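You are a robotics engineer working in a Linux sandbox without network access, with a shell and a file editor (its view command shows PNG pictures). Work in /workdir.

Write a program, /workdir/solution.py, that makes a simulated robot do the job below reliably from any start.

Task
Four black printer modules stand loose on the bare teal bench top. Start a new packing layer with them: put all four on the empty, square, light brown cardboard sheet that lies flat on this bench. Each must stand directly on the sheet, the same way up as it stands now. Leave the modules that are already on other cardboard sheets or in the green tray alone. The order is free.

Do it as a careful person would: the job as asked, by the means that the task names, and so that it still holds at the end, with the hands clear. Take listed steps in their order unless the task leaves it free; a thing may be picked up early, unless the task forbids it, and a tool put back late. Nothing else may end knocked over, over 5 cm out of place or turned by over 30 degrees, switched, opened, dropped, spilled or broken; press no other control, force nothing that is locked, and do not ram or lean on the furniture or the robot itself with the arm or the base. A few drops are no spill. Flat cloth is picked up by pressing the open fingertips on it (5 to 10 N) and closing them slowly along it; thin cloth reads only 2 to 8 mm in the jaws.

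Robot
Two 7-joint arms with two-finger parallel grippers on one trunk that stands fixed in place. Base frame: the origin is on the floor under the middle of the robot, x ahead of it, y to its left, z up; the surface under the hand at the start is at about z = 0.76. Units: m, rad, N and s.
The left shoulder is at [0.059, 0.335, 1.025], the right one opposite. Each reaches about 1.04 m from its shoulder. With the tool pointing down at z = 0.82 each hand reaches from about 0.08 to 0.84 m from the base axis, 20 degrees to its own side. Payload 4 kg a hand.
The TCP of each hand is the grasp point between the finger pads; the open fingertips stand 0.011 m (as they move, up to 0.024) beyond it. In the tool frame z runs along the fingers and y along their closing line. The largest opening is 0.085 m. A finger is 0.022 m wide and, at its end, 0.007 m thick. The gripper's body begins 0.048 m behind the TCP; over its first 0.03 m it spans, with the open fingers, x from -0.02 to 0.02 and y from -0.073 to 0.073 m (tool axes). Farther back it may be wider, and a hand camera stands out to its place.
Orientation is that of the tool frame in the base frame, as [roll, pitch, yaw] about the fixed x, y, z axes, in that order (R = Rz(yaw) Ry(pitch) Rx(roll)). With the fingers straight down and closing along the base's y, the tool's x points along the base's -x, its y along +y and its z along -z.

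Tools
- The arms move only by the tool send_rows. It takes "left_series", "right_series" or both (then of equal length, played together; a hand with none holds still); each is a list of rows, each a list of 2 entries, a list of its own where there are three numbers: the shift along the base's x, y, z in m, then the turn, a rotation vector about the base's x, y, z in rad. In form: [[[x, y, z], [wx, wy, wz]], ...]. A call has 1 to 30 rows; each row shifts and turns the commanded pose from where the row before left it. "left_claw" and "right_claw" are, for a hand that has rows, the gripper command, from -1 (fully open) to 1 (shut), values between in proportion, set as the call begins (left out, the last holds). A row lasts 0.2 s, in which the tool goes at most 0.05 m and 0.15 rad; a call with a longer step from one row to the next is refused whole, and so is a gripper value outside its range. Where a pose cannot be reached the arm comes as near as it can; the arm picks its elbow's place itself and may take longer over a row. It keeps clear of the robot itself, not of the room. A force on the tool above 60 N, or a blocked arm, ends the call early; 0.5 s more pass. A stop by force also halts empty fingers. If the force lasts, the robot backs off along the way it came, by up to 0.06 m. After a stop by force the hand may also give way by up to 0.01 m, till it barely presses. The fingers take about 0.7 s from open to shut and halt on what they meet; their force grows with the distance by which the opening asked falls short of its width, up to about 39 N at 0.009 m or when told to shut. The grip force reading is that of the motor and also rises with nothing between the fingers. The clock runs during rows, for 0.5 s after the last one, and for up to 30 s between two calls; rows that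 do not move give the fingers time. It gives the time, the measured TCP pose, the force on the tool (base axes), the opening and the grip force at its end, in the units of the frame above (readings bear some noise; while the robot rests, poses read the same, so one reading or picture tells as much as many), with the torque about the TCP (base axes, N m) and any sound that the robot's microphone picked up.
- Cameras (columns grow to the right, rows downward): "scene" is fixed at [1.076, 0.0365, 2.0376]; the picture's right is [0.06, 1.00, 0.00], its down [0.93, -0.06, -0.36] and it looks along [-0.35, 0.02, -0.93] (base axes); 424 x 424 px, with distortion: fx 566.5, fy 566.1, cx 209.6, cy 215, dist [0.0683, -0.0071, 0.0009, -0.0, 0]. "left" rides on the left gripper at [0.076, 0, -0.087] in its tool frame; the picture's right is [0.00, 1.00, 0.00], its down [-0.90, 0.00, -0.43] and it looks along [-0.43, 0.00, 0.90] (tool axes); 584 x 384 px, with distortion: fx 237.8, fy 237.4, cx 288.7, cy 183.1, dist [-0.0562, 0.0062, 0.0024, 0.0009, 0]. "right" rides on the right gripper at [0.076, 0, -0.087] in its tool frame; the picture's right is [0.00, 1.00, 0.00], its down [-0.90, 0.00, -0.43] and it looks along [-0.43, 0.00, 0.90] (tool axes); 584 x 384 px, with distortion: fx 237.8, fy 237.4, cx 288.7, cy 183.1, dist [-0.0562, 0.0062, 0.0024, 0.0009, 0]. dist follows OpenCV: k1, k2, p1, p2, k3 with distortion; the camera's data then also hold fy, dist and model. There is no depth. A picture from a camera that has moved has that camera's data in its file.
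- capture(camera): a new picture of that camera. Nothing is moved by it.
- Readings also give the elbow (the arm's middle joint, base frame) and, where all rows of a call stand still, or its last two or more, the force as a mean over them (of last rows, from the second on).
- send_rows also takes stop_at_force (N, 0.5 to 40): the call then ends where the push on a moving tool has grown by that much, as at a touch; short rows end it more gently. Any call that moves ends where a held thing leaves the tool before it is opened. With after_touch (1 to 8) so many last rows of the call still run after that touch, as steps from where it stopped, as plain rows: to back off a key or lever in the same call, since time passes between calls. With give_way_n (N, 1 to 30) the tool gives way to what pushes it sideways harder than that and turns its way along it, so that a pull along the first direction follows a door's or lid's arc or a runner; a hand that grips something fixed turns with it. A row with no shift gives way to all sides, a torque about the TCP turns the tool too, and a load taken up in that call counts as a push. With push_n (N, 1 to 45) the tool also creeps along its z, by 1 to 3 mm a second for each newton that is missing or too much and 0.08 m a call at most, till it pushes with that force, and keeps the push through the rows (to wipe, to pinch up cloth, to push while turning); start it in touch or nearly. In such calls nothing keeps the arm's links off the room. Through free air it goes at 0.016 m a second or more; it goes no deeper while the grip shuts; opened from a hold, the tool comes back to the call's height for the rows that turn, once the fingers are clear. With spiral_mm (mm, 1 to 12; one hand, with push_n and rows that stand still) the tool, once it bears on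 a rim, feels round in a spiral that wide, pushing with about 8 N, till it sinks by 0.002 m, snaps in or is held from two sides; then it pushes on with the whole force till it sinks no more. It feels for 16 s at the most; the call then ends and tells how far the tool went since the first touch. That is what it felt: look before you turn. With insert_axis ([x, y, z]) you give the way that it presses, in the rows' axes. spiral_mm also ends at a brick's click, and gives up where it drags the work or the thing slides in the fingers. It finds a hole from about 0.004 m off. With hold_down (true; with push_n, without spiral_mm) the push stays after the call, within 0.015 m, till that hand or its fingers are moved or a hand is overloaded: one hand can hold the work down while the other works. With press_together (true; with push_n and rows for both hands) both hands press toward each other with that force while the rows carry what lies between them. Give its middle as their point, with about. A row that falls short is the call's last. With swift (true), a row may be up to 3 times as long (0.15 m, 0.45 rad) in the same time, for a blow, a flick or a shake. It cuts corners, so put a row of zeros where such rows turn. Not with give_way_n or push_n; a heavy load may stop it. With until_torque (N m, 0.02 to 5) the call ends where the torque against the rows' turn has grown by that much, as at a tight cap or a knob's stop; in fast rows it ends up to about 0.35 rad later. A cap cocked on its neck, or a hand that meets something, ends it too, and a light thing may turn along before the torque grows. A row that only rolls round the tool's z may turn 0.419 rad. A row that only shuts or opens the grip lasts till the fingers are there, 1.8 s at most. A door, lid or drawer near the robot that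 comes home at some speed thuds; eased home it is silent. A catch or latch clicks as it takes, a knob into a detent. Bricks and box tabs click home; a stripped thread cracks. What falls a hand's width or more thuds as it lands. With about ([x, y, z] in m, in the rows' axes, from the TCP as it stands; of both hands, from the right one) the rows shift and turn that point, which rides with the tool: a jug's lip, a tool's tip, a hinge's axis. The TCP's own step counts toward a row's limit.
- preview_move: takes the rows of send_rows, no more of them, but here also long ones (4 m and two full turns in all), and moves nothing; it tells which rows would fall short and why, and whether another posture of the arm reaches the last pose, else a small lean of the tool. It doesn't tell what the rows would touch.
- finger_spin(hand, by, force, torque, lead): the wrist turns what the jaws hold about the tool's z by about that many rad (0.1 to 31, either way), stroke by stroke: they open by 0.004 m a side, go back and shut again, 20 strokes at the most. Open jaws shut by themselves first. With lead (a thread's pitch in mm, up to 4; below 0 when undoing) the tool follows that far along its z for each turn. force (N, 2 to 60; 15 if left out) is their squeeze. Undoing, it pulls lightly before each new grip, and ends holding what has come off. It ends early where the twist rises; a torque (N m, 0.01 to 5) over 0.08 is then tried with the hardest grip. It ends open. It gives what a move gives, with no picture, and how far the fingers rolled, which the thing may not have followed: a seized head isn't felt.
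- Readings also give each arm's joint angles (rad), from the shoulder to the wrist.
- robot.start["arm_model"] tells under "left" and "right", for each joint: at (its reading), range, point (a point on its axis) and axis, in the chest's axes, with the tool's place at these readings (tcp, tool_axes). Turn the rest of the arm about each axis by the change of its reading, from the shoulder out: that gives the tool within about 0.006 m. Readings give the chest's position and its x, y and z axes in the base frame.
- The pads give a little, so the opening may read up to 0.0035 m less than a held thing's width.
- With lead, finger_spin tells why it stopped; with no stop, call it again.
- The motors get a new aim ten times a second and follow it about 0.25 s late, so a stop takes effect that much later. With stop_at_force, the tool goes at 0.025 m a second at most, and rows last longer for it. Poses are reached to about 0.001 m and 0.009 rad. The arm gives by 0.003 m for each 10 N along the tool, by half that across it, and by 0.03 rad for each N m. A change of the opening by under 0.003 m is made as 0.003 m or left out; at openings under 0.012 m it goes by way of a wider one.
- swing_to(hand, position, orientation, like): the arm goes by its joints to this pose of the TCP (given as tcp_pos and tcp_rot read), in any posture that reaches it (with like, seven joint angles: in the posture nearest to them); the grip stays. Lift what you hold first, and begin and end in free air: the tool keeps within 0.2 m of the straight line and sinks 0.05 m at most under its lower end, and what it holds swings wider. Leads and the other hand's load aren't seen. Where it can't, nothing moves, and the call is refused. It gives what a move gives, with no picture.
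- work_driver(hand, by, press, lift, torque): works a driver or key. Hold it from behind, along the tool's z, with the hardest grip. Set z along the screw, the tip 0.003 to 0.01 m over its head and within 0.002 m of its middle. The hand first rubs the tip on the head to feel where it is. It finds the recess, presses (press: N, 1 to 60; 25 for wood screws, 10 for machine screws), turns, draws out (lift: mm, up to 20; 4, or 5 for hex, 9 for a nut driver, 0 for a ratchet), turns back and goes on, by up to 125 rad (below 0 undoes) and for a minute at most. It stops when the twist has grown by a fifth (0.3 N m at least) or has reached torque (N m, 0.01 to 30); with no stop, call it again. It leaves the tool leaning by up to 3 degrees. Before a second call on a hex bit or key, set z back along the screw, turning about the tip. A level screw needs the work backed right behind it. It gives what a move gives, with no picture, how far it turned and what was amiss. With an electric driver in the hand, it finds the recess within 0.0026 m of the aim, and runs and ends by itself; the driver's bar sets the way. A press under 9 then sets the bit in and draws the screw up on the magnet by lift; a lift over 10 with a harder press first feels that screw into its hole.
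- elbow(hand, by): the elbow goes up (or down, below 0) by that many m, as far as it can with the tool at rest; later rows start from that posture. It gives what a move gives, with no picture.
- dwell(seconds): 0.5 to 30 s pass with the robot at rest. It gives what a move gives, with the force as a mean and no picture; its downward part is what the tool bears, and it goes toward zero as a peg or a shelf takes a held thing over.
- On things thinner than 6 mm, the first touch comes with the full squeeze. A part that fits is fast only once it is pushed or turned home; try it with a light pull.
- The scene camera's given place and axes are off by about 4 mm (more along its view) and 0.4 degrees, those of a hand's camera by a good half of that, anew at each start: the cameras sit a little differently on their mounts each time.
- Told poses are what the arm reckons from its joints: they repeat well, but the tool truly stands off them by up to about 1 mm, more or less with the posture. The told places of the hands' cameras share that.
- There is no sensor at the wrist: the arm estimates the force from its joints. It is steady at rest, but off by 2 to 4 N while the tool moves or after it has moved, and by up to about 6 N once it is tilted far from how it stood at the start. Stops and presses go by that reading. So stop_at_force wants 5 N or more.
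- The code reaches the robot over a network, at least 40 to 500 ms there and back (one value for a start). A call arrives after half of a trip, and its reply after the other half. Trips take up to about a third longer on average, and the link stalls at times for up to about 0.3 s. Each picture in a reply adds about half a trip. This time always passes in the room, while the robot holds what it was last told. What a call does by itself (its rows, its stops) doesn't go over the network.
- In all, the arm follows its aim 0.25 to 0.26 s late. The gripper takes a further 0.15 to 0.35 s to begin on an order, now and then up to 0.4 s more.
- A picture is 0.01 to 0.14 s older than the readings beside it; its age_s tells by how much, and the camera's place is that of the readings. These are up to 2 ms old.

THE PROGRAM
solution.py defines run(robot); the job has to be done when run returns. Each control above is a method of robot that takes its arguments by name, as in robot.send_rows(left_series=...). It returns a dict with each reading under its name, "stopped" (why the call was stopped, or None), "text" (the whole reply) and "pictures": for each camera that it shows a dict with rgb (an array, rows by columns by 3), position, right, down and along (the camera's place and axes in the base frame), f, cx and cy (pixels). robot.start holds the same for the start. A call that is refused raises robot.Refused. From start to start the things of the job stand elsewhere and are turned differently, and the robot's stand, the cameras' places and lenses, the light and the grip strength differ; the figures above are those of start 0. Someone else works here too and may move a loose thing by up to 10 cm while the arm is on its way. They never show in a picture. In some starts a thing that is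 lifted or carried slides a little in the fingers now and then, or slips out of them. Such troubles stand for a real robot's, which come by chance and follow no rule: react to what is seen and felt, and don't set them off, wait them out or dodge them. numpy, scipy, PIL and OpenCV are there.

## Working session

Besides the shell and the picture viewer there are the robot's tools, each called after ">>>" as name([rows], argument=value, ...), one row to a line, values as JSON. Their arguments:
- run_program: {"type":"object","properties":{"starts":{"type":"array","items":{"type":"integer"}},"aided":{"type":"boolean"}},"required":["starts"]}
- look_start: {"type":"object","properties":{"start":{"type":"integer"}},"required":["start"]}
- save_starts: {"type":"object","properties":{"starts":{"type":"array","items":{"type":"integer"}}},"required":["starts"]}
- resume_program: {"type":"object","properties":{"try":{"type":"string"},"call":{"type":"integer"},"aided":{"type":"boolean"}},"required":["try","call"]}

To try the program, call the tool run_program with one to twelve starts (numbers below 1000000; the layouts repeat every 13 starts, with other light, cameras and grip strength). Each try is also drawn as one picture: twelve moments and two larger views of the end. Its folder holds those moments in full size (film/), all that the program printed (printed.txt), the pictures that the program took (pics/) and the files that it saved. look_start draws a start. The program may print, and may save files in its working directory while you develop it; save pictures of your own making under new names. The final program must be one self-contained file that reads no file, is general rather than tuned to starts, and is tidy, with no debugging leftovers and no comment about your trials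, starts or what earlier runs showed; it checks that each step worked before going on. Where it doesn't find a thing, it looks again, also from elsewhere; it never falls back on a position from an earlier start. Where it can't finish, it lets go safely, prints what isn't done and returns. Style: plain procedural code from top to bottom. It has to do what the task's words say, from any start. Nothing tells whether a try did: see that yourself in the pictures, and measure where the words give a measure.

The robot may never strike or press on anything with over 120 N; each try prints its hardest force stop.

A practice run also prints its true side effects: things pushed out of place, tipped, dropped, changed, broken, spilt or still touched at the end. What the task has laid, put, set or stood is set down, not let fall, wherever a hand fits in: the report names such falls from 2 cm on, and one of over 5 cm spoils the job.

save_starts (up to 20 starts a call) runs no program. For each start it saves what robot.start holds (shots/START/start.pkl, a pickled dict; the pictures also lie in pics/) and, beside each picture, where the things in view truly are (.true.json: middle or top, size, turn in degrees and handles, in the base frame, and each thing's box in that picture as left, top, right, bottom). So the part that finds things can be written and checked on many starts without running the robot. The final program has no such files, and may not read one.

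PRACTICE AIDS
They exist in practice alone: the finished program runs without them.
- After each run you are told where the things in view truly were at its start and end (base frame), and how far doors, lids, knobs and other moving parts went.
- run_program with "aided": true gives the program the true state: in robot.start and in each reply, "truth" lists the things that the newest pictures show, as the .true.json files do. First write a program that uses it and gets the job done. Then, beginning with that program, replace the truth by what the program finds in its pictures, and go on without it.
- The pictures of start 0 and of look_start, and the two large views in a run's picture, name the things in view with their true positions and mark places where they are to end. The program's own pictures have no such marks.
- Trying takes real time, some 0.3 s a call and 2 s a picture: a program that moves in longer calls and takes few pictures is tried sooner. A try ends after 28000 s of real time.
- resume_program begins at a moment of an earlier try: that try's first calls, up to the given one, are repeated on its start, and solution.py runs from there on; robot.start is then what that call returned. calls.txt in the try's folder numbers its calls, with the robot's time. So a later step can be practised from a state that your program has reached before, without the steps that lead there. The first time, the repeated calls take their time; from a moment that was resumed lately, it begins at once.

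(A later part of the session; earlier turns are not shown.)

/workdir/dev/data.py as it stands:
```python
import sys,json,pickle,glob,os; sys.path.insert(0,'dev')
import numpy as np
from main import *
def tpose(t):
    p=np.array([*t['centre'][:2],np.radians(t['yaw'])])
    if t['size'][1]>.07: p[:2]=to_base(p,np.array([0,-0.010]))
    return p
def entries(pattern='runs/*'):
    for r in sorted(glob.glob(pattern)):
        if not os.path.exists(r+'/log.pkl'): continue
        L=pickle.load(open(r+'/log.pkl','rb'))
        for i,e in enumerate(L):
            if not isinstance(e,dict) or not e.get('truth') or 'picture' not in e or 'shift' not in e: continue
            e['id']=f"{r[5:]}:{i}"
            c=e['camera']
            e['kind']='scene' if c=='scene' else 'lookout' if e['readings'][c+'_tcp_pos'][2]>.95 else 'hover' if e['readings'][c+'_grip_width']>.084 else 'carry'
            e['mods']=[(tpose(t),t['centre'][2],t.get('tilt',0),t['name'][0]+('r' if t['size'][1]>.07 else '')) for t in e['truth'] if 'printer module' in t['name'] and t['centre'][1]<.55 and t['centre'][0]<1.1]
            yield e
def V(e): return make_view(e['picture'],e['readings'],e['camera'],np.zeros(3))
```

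```bash
cd /workdir && cat dev/main.py
```

```text
"""Stand the four loose printer modules on the empty square cardboard sheet.

Each round surveys the bench, picks the module that is easiest to take, aims at
it with the hand camera, carries it low round whatever stands in the way and
sets it down by touch. A module that rests on its nose is rocked level.
The job is done when a survey shows four standing on the sheet.

A tool pose is (x, y, z, heading, lean): the fingers lean from straight down
toward the heading, the jaws stay level and the hand camera is on the upper side.
A pose on the bench is (x, y, yaw).
"""
import itertools

import cv2
import numpy as np
from scipy import ndimage
from scipy.spatial.transform import Rotation

COUNT = 4
MAX_ROUNDS = 16
GOOD_FIT = 0.58
SURELY_LEVEL, SURELY_TIPPED = -0.06, 0.02
BENCH_Z = 0.76
BENCH_COLOUR = np.array([68.0, 134.0, 149.0])
SHEET_HALF = np.array([0.155, 0.1425])
SHEET_THICKNESS = 0.003

# A module's x runs along its print head; its y points from the paper cradle to the head.
MODULE_HALF = np.array([0.036, 0.029])
MODULE_HEIGHT = 0.032
MODULE_PROFILE = [(0.027, 0.029), (0.025, 0.007), (0.022, 0.001), (-0.015, 0.0), (-0.026, 0.011), (-0.028, 0.0275)]
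MODULE_BODY = np.array([(x, y, z) for x in (-0.032, 0.032) for y, z in MODULE_PROFILE])
HEAD_BAR = ((-0.028, 0.028), (0.018, 0.026), (0.030,))
CRADLE = ((-0.028, 0.028), (-0.024, 0.010), (0.028,))
# Besides standing level, a module can rest tipped forward by this much.
NOSE_TILT = np.radians(25)

SIDES = {"left": 1, "right": -1}
CAMERAS = ("left", "right", "scene")
FULL_OPENING, EMPTY_OPENING = 0.0853, 0.01
WRIST_TO_TCP = 0.3095
WRIST_REACH = (0.28, 0.727)
HOVER = 0.06
CLUTTER_HEIGHT = 0.06
CARRY_GAP = 0.042
CARRY_LEG = 0.045

# Where the left hand looks from, first choice first, and its posture there; the right hand mirrors them.
LOOKOUTS = [(0.58, 0.30, 1.12, -0.15, 0.50), (0.50, 0.26, 1.10, 0.0, 0.0),
            (0.72, 0.17, 1.02, 0.0, 0.60), (0.60, 0.44, 1.05, 0.0, 0.35)]
LOOKOUT_POSTURE = [0.0, 0.15, 0.0, 1.58, -0.08, 0.92, 0.16]

# The top-view map of the bench: rows run along x, columns along y.
MAP_CORNER = np.array([0.25, -0.80])
MAP_CELL = 0.004
MAP_SHAPE = (250, 400)


# ---------------------------------------------------------------- geometry

def box(xs, ys, zs):
    return np.array(list(itertools.product(xs, ys, zs)), float)


def rectangle(half):
    return np.array([[1, 1], [-1, 1], [-1, -1], [1, -1]]) * half


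def turned(points, angle):
    """Points of the plane turned about the origin; the arguments broadcast."""
    x, y = points[..., 0], points[..., 1]
    cos, sin = np.cos(angle), np.sin(angle)
    return np.stack([cos * x - sin * y, sin * x + cos * y], axis=-1)


def to_base(pose, points):
    return np.asarray(pose[:2]) + turned(points, pose[2])


def to_local(pose, points):
    return turned(points - np.asarray(pose[:2]), -pose[2])


def apart(a, b):
    return np.hypot(a[0] - b[0], a[1] - b[1])


def count_near(module, places):
    return sum(apart(module, place) < 0.03 for place in places)


def without(modules, module):
    return [other for other in modules if other is not module]


def wrapped(angle, period=2 * np.pi):
    return (angle + period / 2) % period - period / 2


def ramp(values, low, high):
    return np.clip((values - low) / (high - low), 0, 1)


def tool_frame(readings, hand):
    axes = Rotation.from_euler("xyz", readings[hand + "_tcp_rot"]).as_matrix()
    return np.array(readings[hand + "_tcp_pos"]), axes


def tool_turn(pose):
    return Rotation.from_euler("xyz", [np.pi, -pose[4], pose[3]])


def backed_off(pose, distance):
    """The tool pose drawn back along the fingers."""
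    return pose - np.append(tool_turn(pose).apply([0, 0, distance]), [0, 0])


def raised(pose, height):
    return pose + [0, 0, height, 0, 0]


def fingertip_length(opening):
    """How far the fingertips stand beyond the TCP; they advance as they close."""
    return 0.024 - 0.013 * (opening / FULL_OPENING) ** 2.5


# ---------------------------------------------------------------- pictures

def camera_axes(picture):
    return np.array([picture["right"], picture["down"], picture["along"]])


def project(picture, points):
    """Pixels of base-frame points, and their depths."""
    offsets = points - picture["position"]
    depth = offsets @ picture["along"]
    x = offsets @ picture["right"] / np.maximum(depth, 0.01)
    y = offsets @ picture["down"] / np.maximum(depth, 0.01)
    k1, k2, p1, p2, k3 = picture.get("dist", np.zeros(5))
    r2 = np.minimum(x * x + y * y, 4.0)
    gain = 1 + r2 * (k1 + r2 * (k2 + r2 * k3))
    u = picture["cx"] + picture["f"] * (x * gain + 2 * p1 * x * y + p2 * (r2 + 2 * x * x))
    v = picture["cy"] + picture.get("fy", picture["f"]) * (y * gain + 2 * p2 * x * y + p1 * (r2 + 2 * y * y))
    return np.stack([u, v], axis=-1).astype(np.float32), depth


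def fill_hull(image, pixels, value):
    hull = cv2.convexHull(np.round(np.clip(pixels, -2000, 2000) * 16).astype(np.int32))
    cv2.fillConvexPoly(image, hull, value, shift=4)
    return image


def tealness(rgb):
    red, green, blue = np.moveaxis(rgb, -1, 0)
    return (np.minimum(green, blue) - red) / (rgb.max(axis=-1) + 1) * (blue > 0.82 * green)


def colour_layers(rgb):
    """Per pixel: how much it looks like bench, like cardboard, and its brightness (bench = 1)."""
    rgb = cv2.GaussianBlur(rgb.astype(np.float32), (0, 0), 0.6)
    plain = rgb[(tealness(rgb) > 0.28) & (rgb[..., 1] > 60)]
    bench_colour = np.median(plain, axis=0) if len(plain) > 2000 else BENCH_COLOUR
    gains = BENCH_COLOUR / bench_colour
    clipped = rgb.max(axis=-1) > 247
    rgb = np.where(clipped[..., None], rgb * gains.mean(), rgb * gains)
    red, green, blue = np.moveaxis(rgb, -1, 0)
    light = rgb.max(axis=-1) / BENCH_COLOUR.max()
    bench = ramp(tealness(rgb), 0.08, 0.26) * ramp(light, 0.35, 0.6)
    brown = (red - blue) / (red + 1) * (red > 0.95 * green) * (green > 0.55 * red)
    card = ramp(brown + 0.12 * clipped, 0.14, 0.26) * ramp(light, 0.45, 0.8)
    return np.float32([bench, card, np.minimum(light, 1.3)])


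def unhidden(picture, readings, camera):
    """1 where the robot does not stand in the camera's view, else 0."""
    seen = np.ones(picture["rgb"].shape[:2], np.uint8)
    for hand in SIDES:
        tcp, axes = tool_frame(readings, hand)
        opening = readings[hand + "_grip_width"]
        pad, tip = opening / 2 - 0.001, fingertip_length(opening) + 0.002
        parts = [box((-0.016, 0.016), (-0.04, 0.04), (-0.085, -0.047))]
        for side in (1, -1):
            parts.append(box((-0.012, 0.012), (side * pad, side * (pad + 0.014)), (tip - 0.05, tip)))
            parts.append(box((-0.016, 0.016), (side * pad, side * 0.076), (-0.085, tip - 0.038)))
        if MODULE_HALF[1] < opening < FULL_OPENING - 0.004:
            parts.append(box((-0.05, 0.05), (-0.04, 0.04), (-0.045, 0.05)))
        if hand != camera:
            parts.append(box((-0.06, 0.10), (-0.05, 0.05), (-0.2, -0.07)))
            joints = [tcp - 0.15 * axes[:, 2], tcp - 0.31 * axes[:, 2], np.array(readings[hand + "_elbow"])]
            pixels, depths = project(picture, np.linspace(joints[:-1], joints[1:], 12).reshape(-1, 3))
            for (u, v), depth in zip(pixels, depths):
                if depth > 0.1:
                    cv2.circle(seen, (int(u), int(v)), int(picture["f"] * 0.06 / depth), 0, -1)
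        for corners in parts:
            pixels, depths = project(picture, tcp + corners @ axes.T)
            if depths.min() > 0.01:
                fill_hull(seen, pixels, 0)
    return seen


def mount_error(shots):
    """How far a hand camera sits off its told place, in its own axes.

    shots are (picture, TCP, tool axes) with the fingers wide open. The shift is the one that
    lays the known edges of the fingertips and the palm on their edges in the pictures.
    """
    inner, tip = FULL_OPENING / 2 + 0.0003, fingertip_length(FULL_OPENING)
    corners = np.array([[-0.011, inner, tip - 0.03], [-0.011, inner, tip], [0.011, inner, tip],
                        [0.011, inner + 0.007, tip], [0.011, inner + 0.007, tip - 0.008]])
    starts = np.vstack([corners[:-1], [0.0134, 0.006, -0.048]])
    ends = np.vstack([corners[1:], [0.0134, 0.015, -0.048]])
    outward = np.array([[-0.7, -0.7, 0], [0, -1, 0], [0.7, 0, 0.7], [0.7, 0.7, 0], [0.7, 0, 0.7]]) * 0.0008
    edges = np.linspace(starts, ends, 10)[1:-1]
    probes = np.array([[(edges + way * outward) * [1, side, 1] for side in (1, -1)] for way in (1, -1)])
    probes = probes.reshape(2, -1, 3)
    best = np.zeros(3)
    for step, spans in ((0.001, (7, 7, 8)), (0.00025, (4, 4, 6))):
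        shifts = best + step * box(*(range(-n, n + 1) for n in spans))
        contrast = 0
        for picture, tcp, axes in shots:
            bench, card, light = colour_layers(picture["rgb"])
            behind = np.maximum(bench, card) + light
            moves = shifts @ camera_axes(picture)
            pixels, _ = project(picture, (tcp + probes @ axes.T)[:, None] - moves[None, :, None])
            outside, inside = (cv2.remap(behind, p, None, cv2.INTER_LINEAR) for p in pixels)
            contrast = contrast + (outside - inside).mean(axis=1)
        best = shifts[np.argmax(contrast)]
    return best


def make_view(picture, readings, camera, shift):
    """A picture with its camera put right and its layers: bench, card, light, seen."""
    view = dict(picture, position=picture["position"] + shift @ camera_axes(picture))
    seen = unhidden(view, readings, camera).astype(np.float32)
    view["layers"] = cv2.merge([layer * seen for layer in colour_layers(picture["rgb"])] + [seen])
    return view


def from_above(view, z, corner=MAP_CORNER, cell=MAP_CELL, shape=MAP_SHAPE):
    """The view's layers as they fall on a level grid at the height z."""
    xy = corner + cell * np.stack(np.indices(shape), axis=-1)
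    pixels, _ = project(view, np.dstack([xy, np.full(shape, z)]))
    return cv2.split(cv2.remap(view["layers"], pixels, None, cv2.INTER_LINEAR))


def draw_on_map(image, points, value):
    return fill_hull(image, ((points - MAP_CORNER) / MAP_CELL)[:, ::-1], value)


def read_map(image, points):
    cells = np.moveaxis((np.atleast_2d(points) - MAP_CORNER) / MAP_CELL, -1, 0)
    return ndimage.map_coordinates(image, cells, order=1, mode="nearest").reshape(points.shape[:-1])


def disc(radius):
    return cv2.getStructuringElement(cv2.MORPH_ELLIPSE, (2 * round(radius) + 1,) * 2)


def mean_filter(mask):
    return np.float32(mask / mask.sum())


def peaks(image, lowest):
    """Places of the map's local maxima."""
    labels, count = ndimage.label((image >= ndimage.maximum_filter(image, 13) - 0.001) & (image > lowest))
    cells = ndimage.center_of_mass(image, labels, range(1, count + 1))
    return [MAP_CORNER + MAP_CELL * np.array(cell) for cell in cells]


def best_match(layers, make_templates, yaws):
    """Score, row, column and yaw at which the templates agree best with the layers."""
    matches = []
    for yaw in yaws:
        scores = sum(cv2.matchTemplate(layer, template, cv2.TM_CCORR)
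                     for layer, template in zip(layers, make_templates(yaw)))
        _, score, _, (column, row) = cv2.minMaxLoc(scores)
        matches.append((score, row, column, yaw))
    return max(matches)


# ---------------------------------------------------------------- finding things

def find_sheet(bench, card):
    """Pose of the square of cardboard that has bare bench all round it, or None."""
    radius, border = 62, 20
    layers = [np.pad(card - bench, border)]

    def masks(yaw):
        blank = np.zeros((2 * radius + 1,) * 2, np.uint8)
        core, whole, wider = (
            fill_hull(blank.copy(), turned(rectangle(SHEET_HALF + grow), yaw)[:, ::-1] / MAP_CELL + radius, 1)
            for grow in (-0.02, -0.002, 0.018))
        return mean_filter(core), mean_filter(whole - core), mean_filter(wider - whole)

    def templates(yaw):
        core, rim, around = masks(yaw)
        return [0.5 * core + rim - around]

    yaw = best_match(layers, templates, np.radians(np.arange(0, 180, 5)))[3]
    yaws = yaw + np.radians(np.add.outer([0, 90], np.arange(-4, 5)).ravel())
    _, row, column, yaw = best_match(layers, templates, yaws)
    window = layers[0][row:row + 2 * radius + 1, column:column + 2 * radius + 1]
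    core, rim, around = ((window * mask).sum() for mask in masks(yaw))
    if core < 0.3 or rim < 0.45 or around > -0.4:
        return None
    return np.append(MAP_CORNER + MAP_CELL * (np.array([row, column]) + radius - border), yaw)


def scene_error(hand_views, scene_view):
    """How far the scene camera sits off, in its own axes, judged by where the hand cameras see the sheet."""
    near, far = (find_sheet(*np.max([from_above(view, BENCH_Z) for view in views], axis=0)[:2])
                 for views in (hand_views, [scene_view]))
    if near is None or far is None or apart(near, far) > 0.04:
        return np.zeros(3)
    return camera_axes(scene_view)[:, :2] @ (near - far)[:2]


def sheet_margin(sheet, points):
    """How far inside the sheet's edge the points lie."""
    return (SHEET_HALF - abs(to_local(sheet, points))).min(axis=-1)


def floor_under(sheet, spot):
    return BENCH_Z + SHEET_THICKNESS * (sheet_margin(sheet, spot[:2]) > 0)


def match_module(view, spot, floor, cell, yaws, tilt=0.0):
    """Best pose of a module near the spot, with scores for its dark outline and for its bright head.

    Both scores are zero if the module is not wholly in view.
    """
    z = floor + MODULE_HEIGHT / 2
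    radius, search = round(0.076 / cell), round(0.018 / cell)
    corner = spot[:2] - cell * (radius + search)
    bench, card, light, seen = from_above(view, z, corner, cell, (2 * (radius + search) + 1,) * 2)
    coloured = np.maximum(bench, card)
    layers = [np.maximum(coloured, ramp(light, 0.8, 1.05)) + 0.5 * (1 - seen), light * (1 - coloured)]
    camera = view["position"]
    band = disc(0.006 / cell)

    def mask(points, yaw):
        turn = Rotation.from_euler("xz", [-tilt, yaw])
        points = [*spot[:2], z + 0.005 * tilt] + turn.apply(points - [0, 0, MODULE_HEIGHT / 2])
        xy = camera[:2] + (points[:, :2] - camera[:2]) * (camera[2] - z) / (camera[2] - points[:, 2:])
        pixels = np.clip((xy - spot[:2]) / cell + radius, 2, 2 * radius - 2)
        return fill_hull(np.zeros((2 * radius + 1,) * 2, np.uint8), pixels[:, ::-1], 1)

    def templates(yaw):
        shape, bar = mask(MODULE_BODY, yaw), mask(box(*HEAD_BAR), yaw)
        around = cv2.dilate(shape, band) - shape
        rim = (shape - cv2.erode(shape, band)) * (1 - cv2.dilate(bar, band))
        return [mean_filter(around) - mean_filter(rim),
                0.5 * (mean_filter(bar) - mean_filter(mask(box(*CRADLE), yaw)))]

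    _, row, column, yaw = best_match(layers, templates, yaws)
    window = np.s_[row:row + 2 * radius + 1, column:column + 2 * radius + 1]
    outline, head = ((layer[window] * template).sum() for layer, template in zip(layers, templates(yaw)))
< truncated lines 359-533 >
...vstack([outline, fingers[:, :2]])
    middle, span = (start + end) / 2, abs(end - start)[:2] / 2 + 0.12
    bends = middle + np.pad(box(*(np.linspace(-s, s, 11) for s in span), (0,)), ((0, 0), (0, 2)))
    bends = np.vstack([bends, bends])
    bends[:, 3] = np.repeat([start[3], end[3]], len(bends) // 2)
    paths = np.concatenate([np.linspace(start, bends, 16), np.linspace(bends, end, 16)]).swapaxes(0, 1)
    points = paths[..., None, :2] + turned(outline, paths[..., 3:4])
    clearance = np.minimum(distance_to_modules(others, points), read_map(world["room"], points)).min(axis=-1)
    steps = np.linalg.norm(np.diff(paths[..., :2], axis=1, prepend=paths[:, :1, :2]), axis=-1)
    needed = np.minimum(0.01, clearance[:, :1] - 0.002 + 0.1 * steps.cumsum(axis=1))
    blocked = (clearance < needed).any(axis=1)
    costs = (steps * (1 + 8 * crowding(clearance - 0.01))).sum(axis=1) + 3 * blocked
    costs += np.where(np.isfinite(stretch_cost(shoulder, paths)).all(axis=1), 0, 10)
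    best = np.argmin(costs)
    return costs[best], [bends[best], end]


def plan_delivery(world, others, shoulder, grip, start):
    """The cheapest (cost, waypoints) into a free slot, or None."""
    plans = []
    for cost, end in set_down_poses(world, others, shoulder, grip)[:5]:
        route_cost, waypoints = plan_route(world, others, shoulder, grip, start, end)
        plans.append((cost + route_cost + gripper_cost(world, others, end, grip["opening"]), waypoints))
    return min(plans, key=lambda plan: plan[0], default=None)


def best_grip(world, module, others, shoulder, like=None):
    """The cheapest (cost, grip) with which the arm reaches a free slot too, or None."""
    options = []
    for cost, grip in grips_for(world, module, others, shoulder):
        if like is not None and abs(grip["pose"][3] - like["pose"][3]) > 0.6:
            continue
        places = set_down_poses(world, others, shoulder, grip)
        if places:
            options.append((cost + places[0][0], cost, grip))
        if len(options) == 15:
            break
    return min(options, key=lambda option: option[0])[1:] if options else None


def choose_pick(rig, world, waiting, failures):
    """The hand, module and grip to go on with, or None. Picks that failed before come last."""
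    picks = []
    for module, hand in itertools.product(waiting, SIDES):
        others, shoulder = without(world["modules"], module), rig["shoulder"][hand]
        choice = best_grip(world, module, others, shoulder)
        if choice is None:
            continue
        cost, grip = choice
        cost += plan_delivery(world, others, shoulder, grip, grip["pose"])[0]
        cost += sum((2 + (hand == tried)) * count_near(module, failures[tried]) for tried in SIDES)
        picks.append((cost - SIDES[hand] * module[1], hand, module, grip))
    return min(picks, key=lambda pick: pick[0])[1:] if picks else None


def plan_stroke(rig, module):
    """The hand and the two tool poses that stroke from the module's middle to its rear, or None.

    The shut fingertips pass just over a level module, but catch the raised rear rim of a tipped one.
    """
    ends = to_base(module, np.array([[0, 0], [0, -0.04]]))
    z = BENCH_Z + SHEET_THICKNESS + MODULE_HEIGHT
    options = []
    for hand, lean in itertools.product(SIDES, np.radians(range(10, 51, 5))):
        ahead, across = module[:2] - rig["shoulder"][hand][:2]
        poses = np.array([[*xy, z, np.arctan2(across, ahead), lean] for xy in ends])
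        poses[:, :3] -= tool_turn(poses[0]).apply([-0.011, 0, fingertip_length(0)])
        options.append((stretch_cost(rig["shoulder"][hand], poses).max() + lean, hand, poses))
    cost, hand, poses = min(options, key=lambda option: option[0])
    return (hand, poses) if np.isfinite(cost) else None


# ---------------------------------------------------------------- moving and looking

def divided(start, waypoints, shift, turn):
    """Poses from start through the waypoints, no farther apart than the given shift and turn."""
    poses = [start]
    for waypoint in waypoints:
        change = waypoint - poses[-1]
        count = max(np.linalg.norm(change[:3]) / shift, np.linalg.norm(change[3:]) / turn, 1)
        poses.extend(np.linspace(poses[-1], waypoint, int(np.ceil(count)) + 1)[1:])
    return np.array(poses)


def move(rig, hand, waypoints, step=0.04, **options):
    """Take the tool through the waypoints; True if it got to the last one."""
    poses = divided(rig["pose"][hand], waypoints, step, 3 * step)
    for first in range(0, len(poses) - 1, 30):
        part = poses[first:first + 31]
        rows = [[(b - a)[:3].tolist(), (tool_turn(b) * tool_turn(a).inv()).as_rotvec().tolist()]
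                for a, b in zip(part, part[1:])]
        readings = rig["readings"] = rig["robot"].send_rows(**{hand + "_series": rows}, **options)
        rig["pose"][hand] = part[-1]
        reached = measured_pose(readings, hand)
        if readings["stopped"] or np.linalg.norm((reached - part[-1]) * [1, 1, 1, 0.1, 0.1]) > 0.005:
            rig["pose"][hand] = reached
            return False
    return True


def measured_pose(readings, hand):
    _, pitch, yaw = readings[hand + "_tcp_rot"]
    return np.array([*readings[hand + "_tcp_pos"], yaw, -pitch])


def set_jaws(rig, hand, opening):
    move(rig, hand, [rig["pose"][hand]], **{hand + "_claw": 1 - 2 * opening / FULL_OPENING})


def holding(rig, hand, grip):
    return -0.006 < rig["readings"][hand + "_grip_width"] - grip["width"] < 0.008


def look(rig, camera):
    picture = rig["robot"].capture(camera=camera)["pictures"][camera]
    readings = rig["readings"]
    if camera in SIDES and len(rig["shots"][camera]) < 5 and readings[camera + "_grip_width"] > FULL_OPENING - 0.001:
        rig["shots"][camera].append((picture, *tool_frame(readings, camera)))
        rig["shift"][camera] = mount_error(rig["shots"][camera])
    return make_view(picture, readings, camera, rig["shift"][camera])


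def sagging(rig, hand, grip):
    """True if the hand camera sees the ground where a well seated module would hide it."""
    view = look(rig, hand)
    x, y, z, heading, _ = rig["pose"][hand]
    outline = to_base((x, y, heading), to_base(grip["module"], MODULE_BODY[:, :2]))
    pixels, _ = project(view, np.column_stack([outline, MODULE_BODY[:, 2] + z - grip["height"]]))
    ground = colour_layers(view["rgb"])[:2].max(axis=0)
    return ground[fill_hull(np.zeros(ground.shape, np.uint8), pixels, 1) > 0].mean() > 0.15


def go_to_lookout(rig, hand, lookout):
    side = SIDES[hand]
    pose = np.array(lookout) * [1, side, 1, side, 1]
    if np.allclose(rig["pose"][hand], pose):
        return
    try:
        rig["readings"] = rig["robot"].swing_to(
            hand=hand, position=pose[:3].tolist(), orientation=tool_turn(pose).as_euler("xyz").tolist(),
            like=LOOKOUT_POSTURE)
        rig["pose"][hand] = pose
    except rig["robot"].Refused:
        move(rig, hand, [pose])


def survey(rig):
    """Look the bench over, from further places too as long as something is missing."""
    world = blank_world()
    for lookout in LOOKOUTS:
        for hand in SIDES:
            go_to_lookout(rig, hand, lookout)
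        *hand_views, scene_view = (look(rig, camera) for camera in CAMERAS)
        error = scene_error(hand_views, scene_view)
        rig["shift"]["scene"] += error
        scene_view["position"] += error @ camera_axes(scene_view)
        take_in(world, hand_views + [scene_view])
        world.setdefault("first_views", hand_views)
        if world["sheet"] is not None and len(world["modules"]) >= COUNT:
            break
    for hand in SIDES:
        go_to_lookout(rig, hand, LOOKOUTS[0])
    return world


# ---------------------------------------------------------------- the steps of one round

def aim(rig, world, hand, module, grip):
    """Hover before the module and correct by the hand camera. Gives the grip, or None if it is not there."""
    others = world["modules"] = without(world["modules"], module)
    draw_on_map(world["bench"], to_base(module, rectangle(MODULE_HALF + 0.022)), 1)
    hover = backed_off(grip["pose"], HOVER)
    if not move(rig, hand, [raised(hover, 0.09), hover]):
        return None
    for _ in range(4):
        module, score = fit_module(look(rig, hand), module, floor_under(world["sheet"], module), 0.001)
        choice = best_grip(world, module, others, rig["shoulder"][hand], like=grip)
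        if score < GOOD_FIT or choice is None:
            return None
        change = choice[1]["pose"] - grip["pose"]
        grip = choice[1]
        if not move(rig, hand, [backed_off(grip["pose"], HOVER)], 0.02):
            return None
        if np.linalg.norm(change[:2]) < 0.008 and abs(change[3]) < 0.1:
            return grip
    return None


def grasp(rig, hand, grip):
    """Go down round the module and close on it; True if the jaws read its width."""
    if grip["opening"] < FULL_OPENING:
        set_jaws(rig, hand, grip["opening"])
    if not move(rig, hand, [grip["pose"]], 0.005, stop_at_force=10):
        return False
    set_jaws(rig, hand, 0)
    return holding(rig, hand, grip)


def carry_along(rig, hand, grip, waypoints, step):
    """Follow the waypoints at carrying height; True if the module stayed well seated.

    The hold is checked after each short leg, as a module that hangs low would sweep the sheet along.
    """
    level = [np.array([*pose[:2], BENCH_Z + grip["height"] + CARRY_GAP, *pose[3:]]) for pose in waypoints]
    for pose in divided(rig["pose"][hand], level, CARRY_LEG, 0.5)[1:]:
        if not move(rig, hand, [pose], step) or not holding(rig, hand, grip) or sagging(rig, hand, grip):
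            return False
    return True


def carry(rig, world, hand, grip):
    """Lift the module and bring it over a free slot; True if it is held there.

    The bench is looked at again before and after the route, as things may have been moved.
    """
    here, shoulder = grip["pose"], rig["shoulder"][hand]
    if not carry_along(rig, hand, grip, [here], 0.008):
        return False
    for _ in range(5):
        take_in(world, [look(rig, camera) for camera in CAMERAS])
        if world["sheet"] is None:
            return False
        places = set_down_poses(world, world["modules"], shoulder, grip)
        if any(apart(here, pose) < 0.012 and abs(here[3] - pose[3]) < 0.1 for _, pose in places):
            return True
        plan = plan_delivery(world, world["modules"], shoulder, grip, here)
        if plan is None or not carry_along(rig, hand, grip, plan[1], 0.02):
            return False
        here = plan[1][-1]
    return False


def set_down(rig, hand, grip):
    """Lower what the jaws hold until it bears on the surface."""
    pose = rig["pose"][hand].copy()
    pose[2] = BENCH_Z + grip["height"] - 0.004
    for force in (6, 10):
        move(rig, hand, [pose], 0.002, stop_at_force=force)
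        if rig["pose"][hand][2] < BENCH_Z + SHEET_THICKNESS + grip["height"] + 0.003:
            break


def let_go(rig, hand, grip):
    """Open, draw back along the fingers and rise clear."""
    set_jaws(rig, hand, grip["opening"])
    back = backed_off(rig["pose"][hand], HOVER)
    move(rig, hand, [back], 0.015)
    move(rig, hand, [raised(back, 0.13)], **{hand + "_claw": -1})


def transfer(rig, world, hand, module, grip):
    """Move one module onto the sheet. Gives where it was set down, or None; the hand ends empty and clear."""
    grip = aim(rig, world, hand, module, grip)
    if grip is None:
        print("The module is not where it stood; looking again.")
        move(rig, hand, [raised(rig["pose"][hand], 0.13)])
        return None
    place = None
    if not grasp(rig, hand, grip):
        print("The grip failed; looking again.")
    elif carry(rig, world, hand, grip):
        set_down(rig, hand, grip)
        place = rig["pose"][hand][:2] if holding(rig, hand, grip) else None
    else:
        print("The module slipped or did not get to its slot; looking again.")
        set_jaws(rig, hand, 0)
        if rig["readings"][hand + "_grip_width"] > EMPTY_OPENING:
            set_down(rig, hand, grip)
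    let_go(rig, hand, grip)
    return place


def stroke_level(rig, hand, poses):
    """Stroke over a module that rests on its nose, so that it rocks back."""
    print("A module may rest on its nose; stroking it level.")
    if move(rig, hand, [raised(poses[0], 0.13), raised(poses[0], 0.02)], **{hand + "_claw": 1}):
        move(rig, hand, poses, 0.003, stop_at_force=8)
    move(rig, hand, [raised(rig["pose"][hand], 0.13)], 0.02)
    set_jaws(rig, hand, FULL_OPENING)
    go_to_lookout(rig, hand, LOOKOUTS[0])


def run(robot):
    start = robot.start
    chest, chest_axes = np.array(start["chest position"]), np.array(start["chest axes"])
    rig = {"robot": robot, "readings": start, "shift": {camera: np.zeros(3) for camera in CAMERAS},
           "pose": {hand: measured_pose(start, hand) for hand in SIDES},
           "shots": {hand: [(start["pictures"][hand], *tool_frame(start, hand))] for hand in SIDES},
           "shoulder": {hand: chest + start["arm_model"][hand]["point"][1] @ chest_axes for hand in SIDES}}
    set_places, stroked, failures = [], [], {hand: [] for hand in SIDES}
    for rounds_left in range(MAX_ROUNDS, -1, -1):
        world = survey(rig)
        if world["sheet"] is None:
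            print("Not done: the square cardboard sheet was not found.")
            return
        placed = [module for module in world["modules"] if stands_on(world["sheet"], module)]
        # A module that fell onto the sheet is taken up again and set down properly.
        settled = [module for module in placed if count_near(module, set_places)]
        waiting = [module for module in world["modules"] if all(module is not other for other in settled)]
        pick = choose_pick(rig, world, waiting, failures) if rounds_left and len(settled) < COUNT else None
        if pick is not None:
            hand, module, grip = pick
            place = transfer(rig, world, hand, module, grip)
            if place is None:
                failures[hand].append(module)
            else:
                set_places.append(place)
            continue
        tipped = [module for module in placed if tilt_evidence(world["first_views"], module)
                  > (SURELY_TIPPED if count_near(module, stroked) else SURELY_LEVEL)]
        strokes = [plan_stroke(rig, module) for module in tipped if count_near(module, stroked) < 2]
        if not rounds_left or not any(strokes):
            break
        for hand, poses in filter(None, strokes):
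            stroke_level(rig, hand, poses)
        stroked += tipped
    if len(placed) < COUNT:
        print(f"Not done: only {len(placed)} of the {COUNT} modules stand on the sheet.")
    elif tipped:
        print(f"Not sure: all modules are on the sheet, but {len(tipped)} may not stand level.")
    else:
        print("Done: all four modules stand on the sheet.")
```

```bash
cd /workdir && cat dev/t10.py && cat dev/t9.py && ls runs && diff dev/final_v3.py dev/main.py
```

```text
# margins of the first-lookout survey on every logged survey
from data import *
import main
from multiprocessing import Pool
def job(r):
    cv2.setNumThreads(1); E=list(entries(r)); out=[]
    for i in range(len(E)-2):
        G=E[i:i+3]
        if [e['kind'] for e in G]!=['lookout','lookout','scene'] or abs(G[0]['readings']['left_tcp_pos'][0]-.58)>.01: continue
        vs=[V(e) for e in G]; w=blank_world(); cap={}; st=small_things
        def spy(b,c): cap['a']=(b,c); return st(b,c)
        main.small_things=spy; take_in(w,vs); main.small_things=st
        if w['sheet'] is None: out.append((G[0]['id'],'nosheet')); continue
        b,c=cap['a']; p=cv2.morphologyEx(np.uint8(b>.5),cv2.MORPH_OPEN,disc(4)); hull=fill_hull(np.zeros_like(p),cv2.findNonZero(p),1); cov=np.uint8(c*hull)
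        thick=ndimage.maximum_filter(cv2.distanceTransform(cov,cv2.DIST_L2,5)*MAP_CELL,footprint=disc(15)); inside=cv2.distanceTransform(hull,cv2.DIST_L2,5)*MAP_CELL
        M={tuple(np.round(m[0],3)):m for e in G for m in e['mods']}.values()
        for m in M:
            sc=sorted([float(fit_module(v,m[0],floor_under(w['sheet'],m[0]),.002)[1]) for v in vs])
            out.append((G[0]['id'],'mod',m[0][:2].round(2).tolist(),any(apart(m[0],f)<.015 for f in w['modules']),round(sc[-1],2),round(float(read_map(thick,m[0][:2])),3),round(float(read_map(inside,m[0][:2])),3),m[2]))
        for f in w['modules']:
            if all(apart(f,m[0])>.015 for m in M): out.append((G[0]['id'],'false',f.round(2).tolist()))
    return out
if __name__=='__main__':
    runs=[r for p in sys.argv[1:] for r in sorted(glob.glob(p))]
    with Pool(2) as p: O=sum(p.map(job,runs,1),[])
    M=[o for o in O if o[1]=='mod']; print(len(runs),'runs',len(M),'modules; missed',[o for o in M if not o[3]]); print('other',[o for o in O if o[1]!='mod'])
    for name,k,sg in(('score',4,1),('thick(limit .044)',5,-1),('inside',6,1)): print(name,[(o[0],o[2],o[k]) for o in sorted(M,key=lambda o:sg*o[k])[:5]])
from data import *
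E=list(entries(sys.argv[1])); spot=np.array(eval(sys.argv[2])); world=blank_world(); T=[]
for i in range(0,len(E),3):
    vs=[V(e) for e in E[i:i+3]]; take_in(world,vs); sheet=world['sheet']
    layers = np.array([from_above(v, BENCH_Z + SHEET_THICKNESS / 2) for v in vs]); bench, card, _, seen = layers.max(axis=0)
    on_sheet = draw_on_map(np.zeros(MAP_SHAPE, np.float32), to_base(sheet, rectangle(SHEET_HALF + 0.012)), 1)
    bare=np.uint8(np.maximum(bench, card * on_sheet) + 1 - seen > 0.5); small=small_things(bare)
    print(i,'small',read_map(small,spot),[round(float(fit_module(v,spot,.76,.002)[1]),2) for v in vs])
    T.append(np.dstack([bare*120+small*135,bare*120,bare*120]).astype(np.uint8))
    if i==0: first=np.hstack([cv2.resize(v['rgb'],(int(v['rgb'].shape[1]*384/v['rgb'].shape[0]),384)) for v in vs])
M=np.hstack(T); first=np.pad(first,((0,0),(0,M.shape[1]-first.shape[1]),(0,0)))
cv2.imwrite('dev/o.png',np.vstack([first,M])[...,::-1])
002_start0
003_start0
004_start0
005_start0
006_start1
006_start2
006_start3
006_start4
006_start5
006_start6
007_start10
007_start11
007_start12
007_start2
007_start7
007_start8
007_start9
008_start1
008_start10
008_start11
008_start8
009_start104
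009_start107
009_start109
010_start10
010_start11
010_start8
011_start10
011_start3
011_start6
011_start7
012_start200
012_start201
012_start202
012_start203
012_start204
012_start205
012_start206
012_start207
012_start208
012_start209
012_start210
012_start211
013_start220
013_start221
013_start222
014_start300
014_start301
014_start302
014_start303
014_start304
014_start305
014_start306
014_start307
014_start308
014_start309
014_start310
014_start311
015_start5121
015_start5122
015_start5123
015_start5124
015_start5125
015_start5126
015_start5127
015_start5128
015_start5129
015_start5130
015_start5131
015_start5132
016_start5128
379,382c379,382
< def small_things(bare):
<     """Map of what covers the bench top and is not too bulky to be a module."""
<     bench_top = fill_hull(np.zeros_like(bare), cv2.findNonZero(cv2.morphologyEx(bare, cv2.MORPH_OPEN, disc(4))), 1)
<     covered = bench_top * (1 - bare)
---
> def small_things(bench, covered):
>     """Map of what covers the bench top, within its outline, and is not too bulky to be a module."""
>     patches = cv2.morphologyEx(np.uint8(bench > 0.5), cv2.MORPH_OPEN, disc(4))
>     covered = covered * fill_hull(np.zeros_like(patches), cv2.findNonZero(patches), 1)
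387,389c387,388
< def find_modules(views, sheet, bare):
<     """Poses of the upright modules that stand free on the bench or the sheet, surest first."""
<     small = small_things(bare)
---
> def find_modules(views, sheet, small):
>     """Poses of the upright modules among the small things on the bench or the sheet, surest first."""
422c421,422
<     found = find_modules(views, sheet, np.uint8(np.maximum(bench, card * on_sheet) + 1 - seen > 0.5))
---
>     covered = seen - np.maximum(bench, card * on_sheet) > 0.5
>     found = find_modules(views, sheet, small_things(world["bench"], covered))
```

```bash
cd /workdir && sed -n 355,536p dev/main.py
```

```text
    _, row, column, yaw = best_match(layers, templates, yaws)
    window = np.s_[row:row + 2 * radius + 1, column:column + 2 * radius + 1]
    outline, head = ((layer[window] * template).sum() for layer, template in zip(layers, templates(yaw)))
    in_view = (seen[window] * mean_filter(mask(MODULE_BODY, yaw))).sum() > 0.95
    pose = np.append(corner + cell * (np.array([row, column]) + radius), wrapped(yaw))
    return pose, outline * in_view, head * in_view


def fit_module(view, spot, floor, cell):
    """Pose and score of an upright module near the spot, however it is turned."""
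    yaw = match_module(view, spot, floor, cell, np.radians(np.arange(0, 360, 10)))[0][2]
    pose, outline, head = match_module(view, spot, floor, cell, yaw + np.radians(np.arange(-7, 8)))
    return pose, min(outline + head, 5 * head)


def tilt_evidence(views, module):
    """How much better a module resting on its nose explains the views than a level one."""
    floor, yaws = BENCH_Z + SHEET_THICKNESS, module[2] + np.radians(np.arange(-15, 16, 1.5))
    scores = np.array([[match_module(view, module, floor, 0.0015, yaws, tilt)[1:] for tilt in (0, NOSE_TILT)]
                       for view in views]) @ [1, 0.5]
    level, tipped = scores[(scores > 0).all(axis=1)].sum(axis=0)
    return tipped - level


def small_things(bench, covered):
    """Map of what covers the bench top, within its outline, and is not too bulky to be a module."""
    patches = cv2.morphologyEx(np.uint8(bench > 0.5), cv2.MORPH_OPEN, disc(4))
    covered = covered * fill_hull(np.zeros_like(patches), cv2.findNonZero(patches), 1)
    bulky = cv2.dilate(cv2.erode(covered, disc(0.044 / MAP_CELL)), disc(0.06 / MAP_CELL))
    return np.float32(covered > bulky)


def find_modules(views, sheet, small):
    """Poses of the upright modules among the small things on the bench or the sheet, surest first."""
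    fits = []
    for view in views:
        bench, _, light, seen = from_above(view, BENCH_Z + 0.6 * MODULE_HEIGHT)
        dark = seen * (1 - ramp(light, 0.5, 0.8)) * (1 - bench)
        for spot in peaks(cv2.filter2D(dark, -1, mean_filter(disc(0.032 / MAP_CELL))), 0.3):
            if read_map(small, spot) < 0.5:
                continue
            pose, score = fit_module(view, spot, floor_under(sheet, spot), 0.002)
            if score > GOOD_FIT:
                fits.append((score - 0.2 * np.linalg.norm(view["position"] - [*spot, BENCH_Z]), pose))
    modules = []
    for _, pose in sorted(fits, key=lambda fit: -fit[0]):
        if all(apart(pose, other) > 0.05 for other in modules):
            modules.append(pose)
    return modules


def blank_world():
    return {"sheet": None, "modules": [], "bench": np.zeros(MAP_SHAPE, np.float32),
            "card": np.zeros(MAP_SHAPE, np.float32)}


def take_in(world, views):
    """Update the world from new views; what they do not show stays as it was."""
    layers = np.array([from_above(view, BENCH_Z + SHEET_THICKNESS / 2) for view in views])
    bench, card, _, seen = layers.max(axis=0)
    world["bench"] = np.maximum(bench, world["bench"] * (1 - card) * (layers[:, 3].sum(axis=0) < 1.5))
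    world["card"] = np.maximum(card, world["card"] * (1 - bench) * (layers[:, 3].sum(axis=0) < 1.5))
    sheet = world["sheet"] = find_sheet(world["bench"], world["card"])
    if sheet is None:
        return
    on_sheet = draw_on_map(np.zeros(MAP_SHAPE, np.float32), to_base(sheet, rectangle(SHEET_HALF + 0.012)), 1)
    covered = seen - np.maximum(bench, card * on_sheet) > 0.5
    found = find_modules(views, sheet, small_things(world["bench"], covered))
    hidden = [old for old in world["modules"] if all(apart(old, new) > 0.05 for new in found)
              and read_map(np.maximum(bench, card), old[:2]) < 0.5]
    world["modules"] = found + hidden
    clutter = np.uint8(np.maximum(world["bench"], world["card"] * on_sheet) < 0.5)
    for module in world["modules"]:
        draw_on_map(clutter, to_base(module, rectangle(MODULE_HALF + 0.022)), 0)
    clutter = cv2.morphologyEx(clutter, cv2.MORPH_OPEN, np.ones((3, 3), np.uint8))
    inside, outside = (cv2.distanceTransform(m, cv2.DIST_L2, cv2.DIST_MASK_PRECISE) for m in (clutter, 1 - clutter))
    world["room"] = MAP_CELL * (outside - inside)


def stands_on(sheet, module):
    return sheet_margin(sheet, to_base(module, rectangle(MODULE_HALF))).min() > 0.012


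# ---------------------------------------------------------------- planning

def distance_to_modules(modules, points):
    distance = np.ones(points.shape[:-1])
    for module in modules:
        beyond = abs(to_local(module, points)) - MODULE_HALF
        signed = np.linalg.norm(np.maximum(beyond, 0), axis=-1) + np.minimum(beyond.max(axis=-1), 0)
        distance = np.minimum(distance, signed)
    return distance


def crowding(clearance):
    return np.clip(1 - clearance / 0.025, 0, 2) ** 2


def gripper_cost(world, others, pose, opening):
    """Cost for how near the open gripper comes to other things in this pose."""
    tip, pad = fingertip_length(opening), opening / 2
    sections = [(0.011, pad + 0.008, tip), (0.011, pad + 0.013, tip - 0.014), (0.014, pad + 0.02, tip - 0.04),
                (0.02, 0.073, -0.048), (0.02, 0.073, -0.078), (0.04, 0.02, -0.08), (0.06, 0.02, -0.105)]
    points = np.vstack([box((-x, 0, x), (-y, y), (z,)) for x, y, z in sections])
    points = pose[:3] + tool_turn(pose).apply(points)
    height = points[:, 2] - BENCH_Z
    to_modules = np.maximum(distance_to_modules(others, points[:, :2]), height - MODULE_HEIGHT)
    to_clutter = np.maximum(read_map(world["room"], points[:, :2]), height - CLUTTER_HEIGHT)
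    return 2 * crowding(to_modules.min()) + 0.5 * crowding(to_clutter.min())


def stretch_cost(shoulder, poses):
    """Cost of a nearly straight or tightly folded arm; infinite out of reach."""
    x, y, z, heading, lean = np.moveaxis(poses, -1, 0)
    back = WRIST_TO_TCP * np.sin(lean)
    wrist = np.stack([x - back * np.cos(heading), y - back * np.sin(heading), z + WRIST_TO_TCP * np.cos(lean)], -1)
    span = np.linalg.norm(wrist - shoulder, axis=-1)
    cost = 0.5 * ramp(span, 0.68, WRIST_REACH[1]) ** 2 + ramp(-span, -0.42, -WRIST_REACH[0]) ** 2
    return np.where((span > WRIST_REACH[0]) & (span < WRIST_REACH[1]) & (abs(heading) < 1.6), cost, np.inf)


def slots(sheet):
    return to_base(sheet, rectangle(0.44 * SHEET_HALF))


def set_down_poses(world, others, shoulder, grip):
    """(cost, tool pose) for standing the gripped module in a free slot, square to the sheet."""
    sheet = world["sheet"]
    loose = [module for module in others if not stands_on(sheet, module)]
    squared = grip["pose"][3] + wrapped(sheet[2] - grip["pose"][3], np.pi / 2)
    options = []
    for slot in slots(sheet):
        if any(apart(slot, module) < 0.1 for module in others):
            continue
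        in_the_way = -np.mean([apart(slot, module) for module in loose]) if loose else 0
        for heading in squared + np.array([-0.5, 0, 0.5]) * np.pi:
            xy = slot - turned(grip["module"][:2], heading)
            pose = np.array([*xy, BENCH_Z + SHEET_THICKNESS + grip["height"], heading, grip["pose"][4]])
            cost = stretch_cost(shoulder, pose) + 0.2 * (abs(heading - grip["pose"][3]) + abs(heading))
            if np.isfinite(cost):
                options.append((cost + 3 * in_the_way, pose))
    return sorted(options, key=lambda option: option[0])


def grips_for(world, module, others, shoulder):
    """(cost, grip) for the ways in which one arm can take the module.

    Far modules need a lean, and at the very end of the reach also a hold near
    the module's near side, or jaws a little askew, which turn it as they close.
    """
    options = []
    floor = floor_under(world["sheet"], module)
    for quarter in range(4):
        width = 2 * MODULE_HALF[1 - quarter % 2] - 0.001
        skews = (0, -5, 5) if quarter % 2 else (0, -5, 5, -10, 10, -15, 15)
        for skew, lean, near in itertools.product(np.radians(skews), np.radians(range(0, 51, 5)), (0, 0.007, 0.014)):
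            square = module[2] + quarter * np.pi / 2
            heading = wrapped(square + skew)
            xy = module[:2] - turned(np.array([near, 0]), square)
            height = 0.006 + fingertip_length(width) * np.cos(lean) + 0.011 * np.sin(lean)
            pose = np.array([*xy, floor + height, heading, lean])
            cost = stretch_cost(shoulder, pose)
            if not np.isfinite(cost):
                continue
            opening = min(FULL_OPENING, width + 0.018 + 0.05 * abs(skew))
            cost += 2 * (lean - 0.3) ** 2 + 4 * abs(skew) + 20 * near + 0.2 * abs(heading)
            cost += gripper_cost(world, others, pose, opening)
            held = np.array([near, 0, -quarter * np.pi / 2])
            options.append((cost, {"pose": pose, "height": height, "width": width, "opening": opening, "module": held}))
    return sorted(options, key=lambda option: option[0])


def plan_route(world, others, shoulder, grip, start, end):
    """Cost and tool waypoints of a route with one bend that passes beside other things where it can."""
    corners = rectangle(MODULE_HALF)
    outline = to_base(grip["module"], np.linspace(corners, np.roll(corners, 1, axis=0), 5)[1:].reshape(-1, 2))
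    fingers = box((-0.04, -0.015, 0.01), (-grip["width"] / 2 - 0.014, grip["width"] / 2 + 0.014), (0,))
    outline = np.vstack([outline, fingers[:, :2]])
    middle, span = (start + end) / 2, abs(end - start)[:2] / 2 + 0.12
    bends = middle + np.pad(box(*(np.linspace(-s, s, 11) for s in span), (0,)), ((0, 0), (0, 2)))
    bends = np.vstack([bends, bends])
    bends[:, 3] = np.repeat([start[3], end[3]], len(bends) // 2)
```

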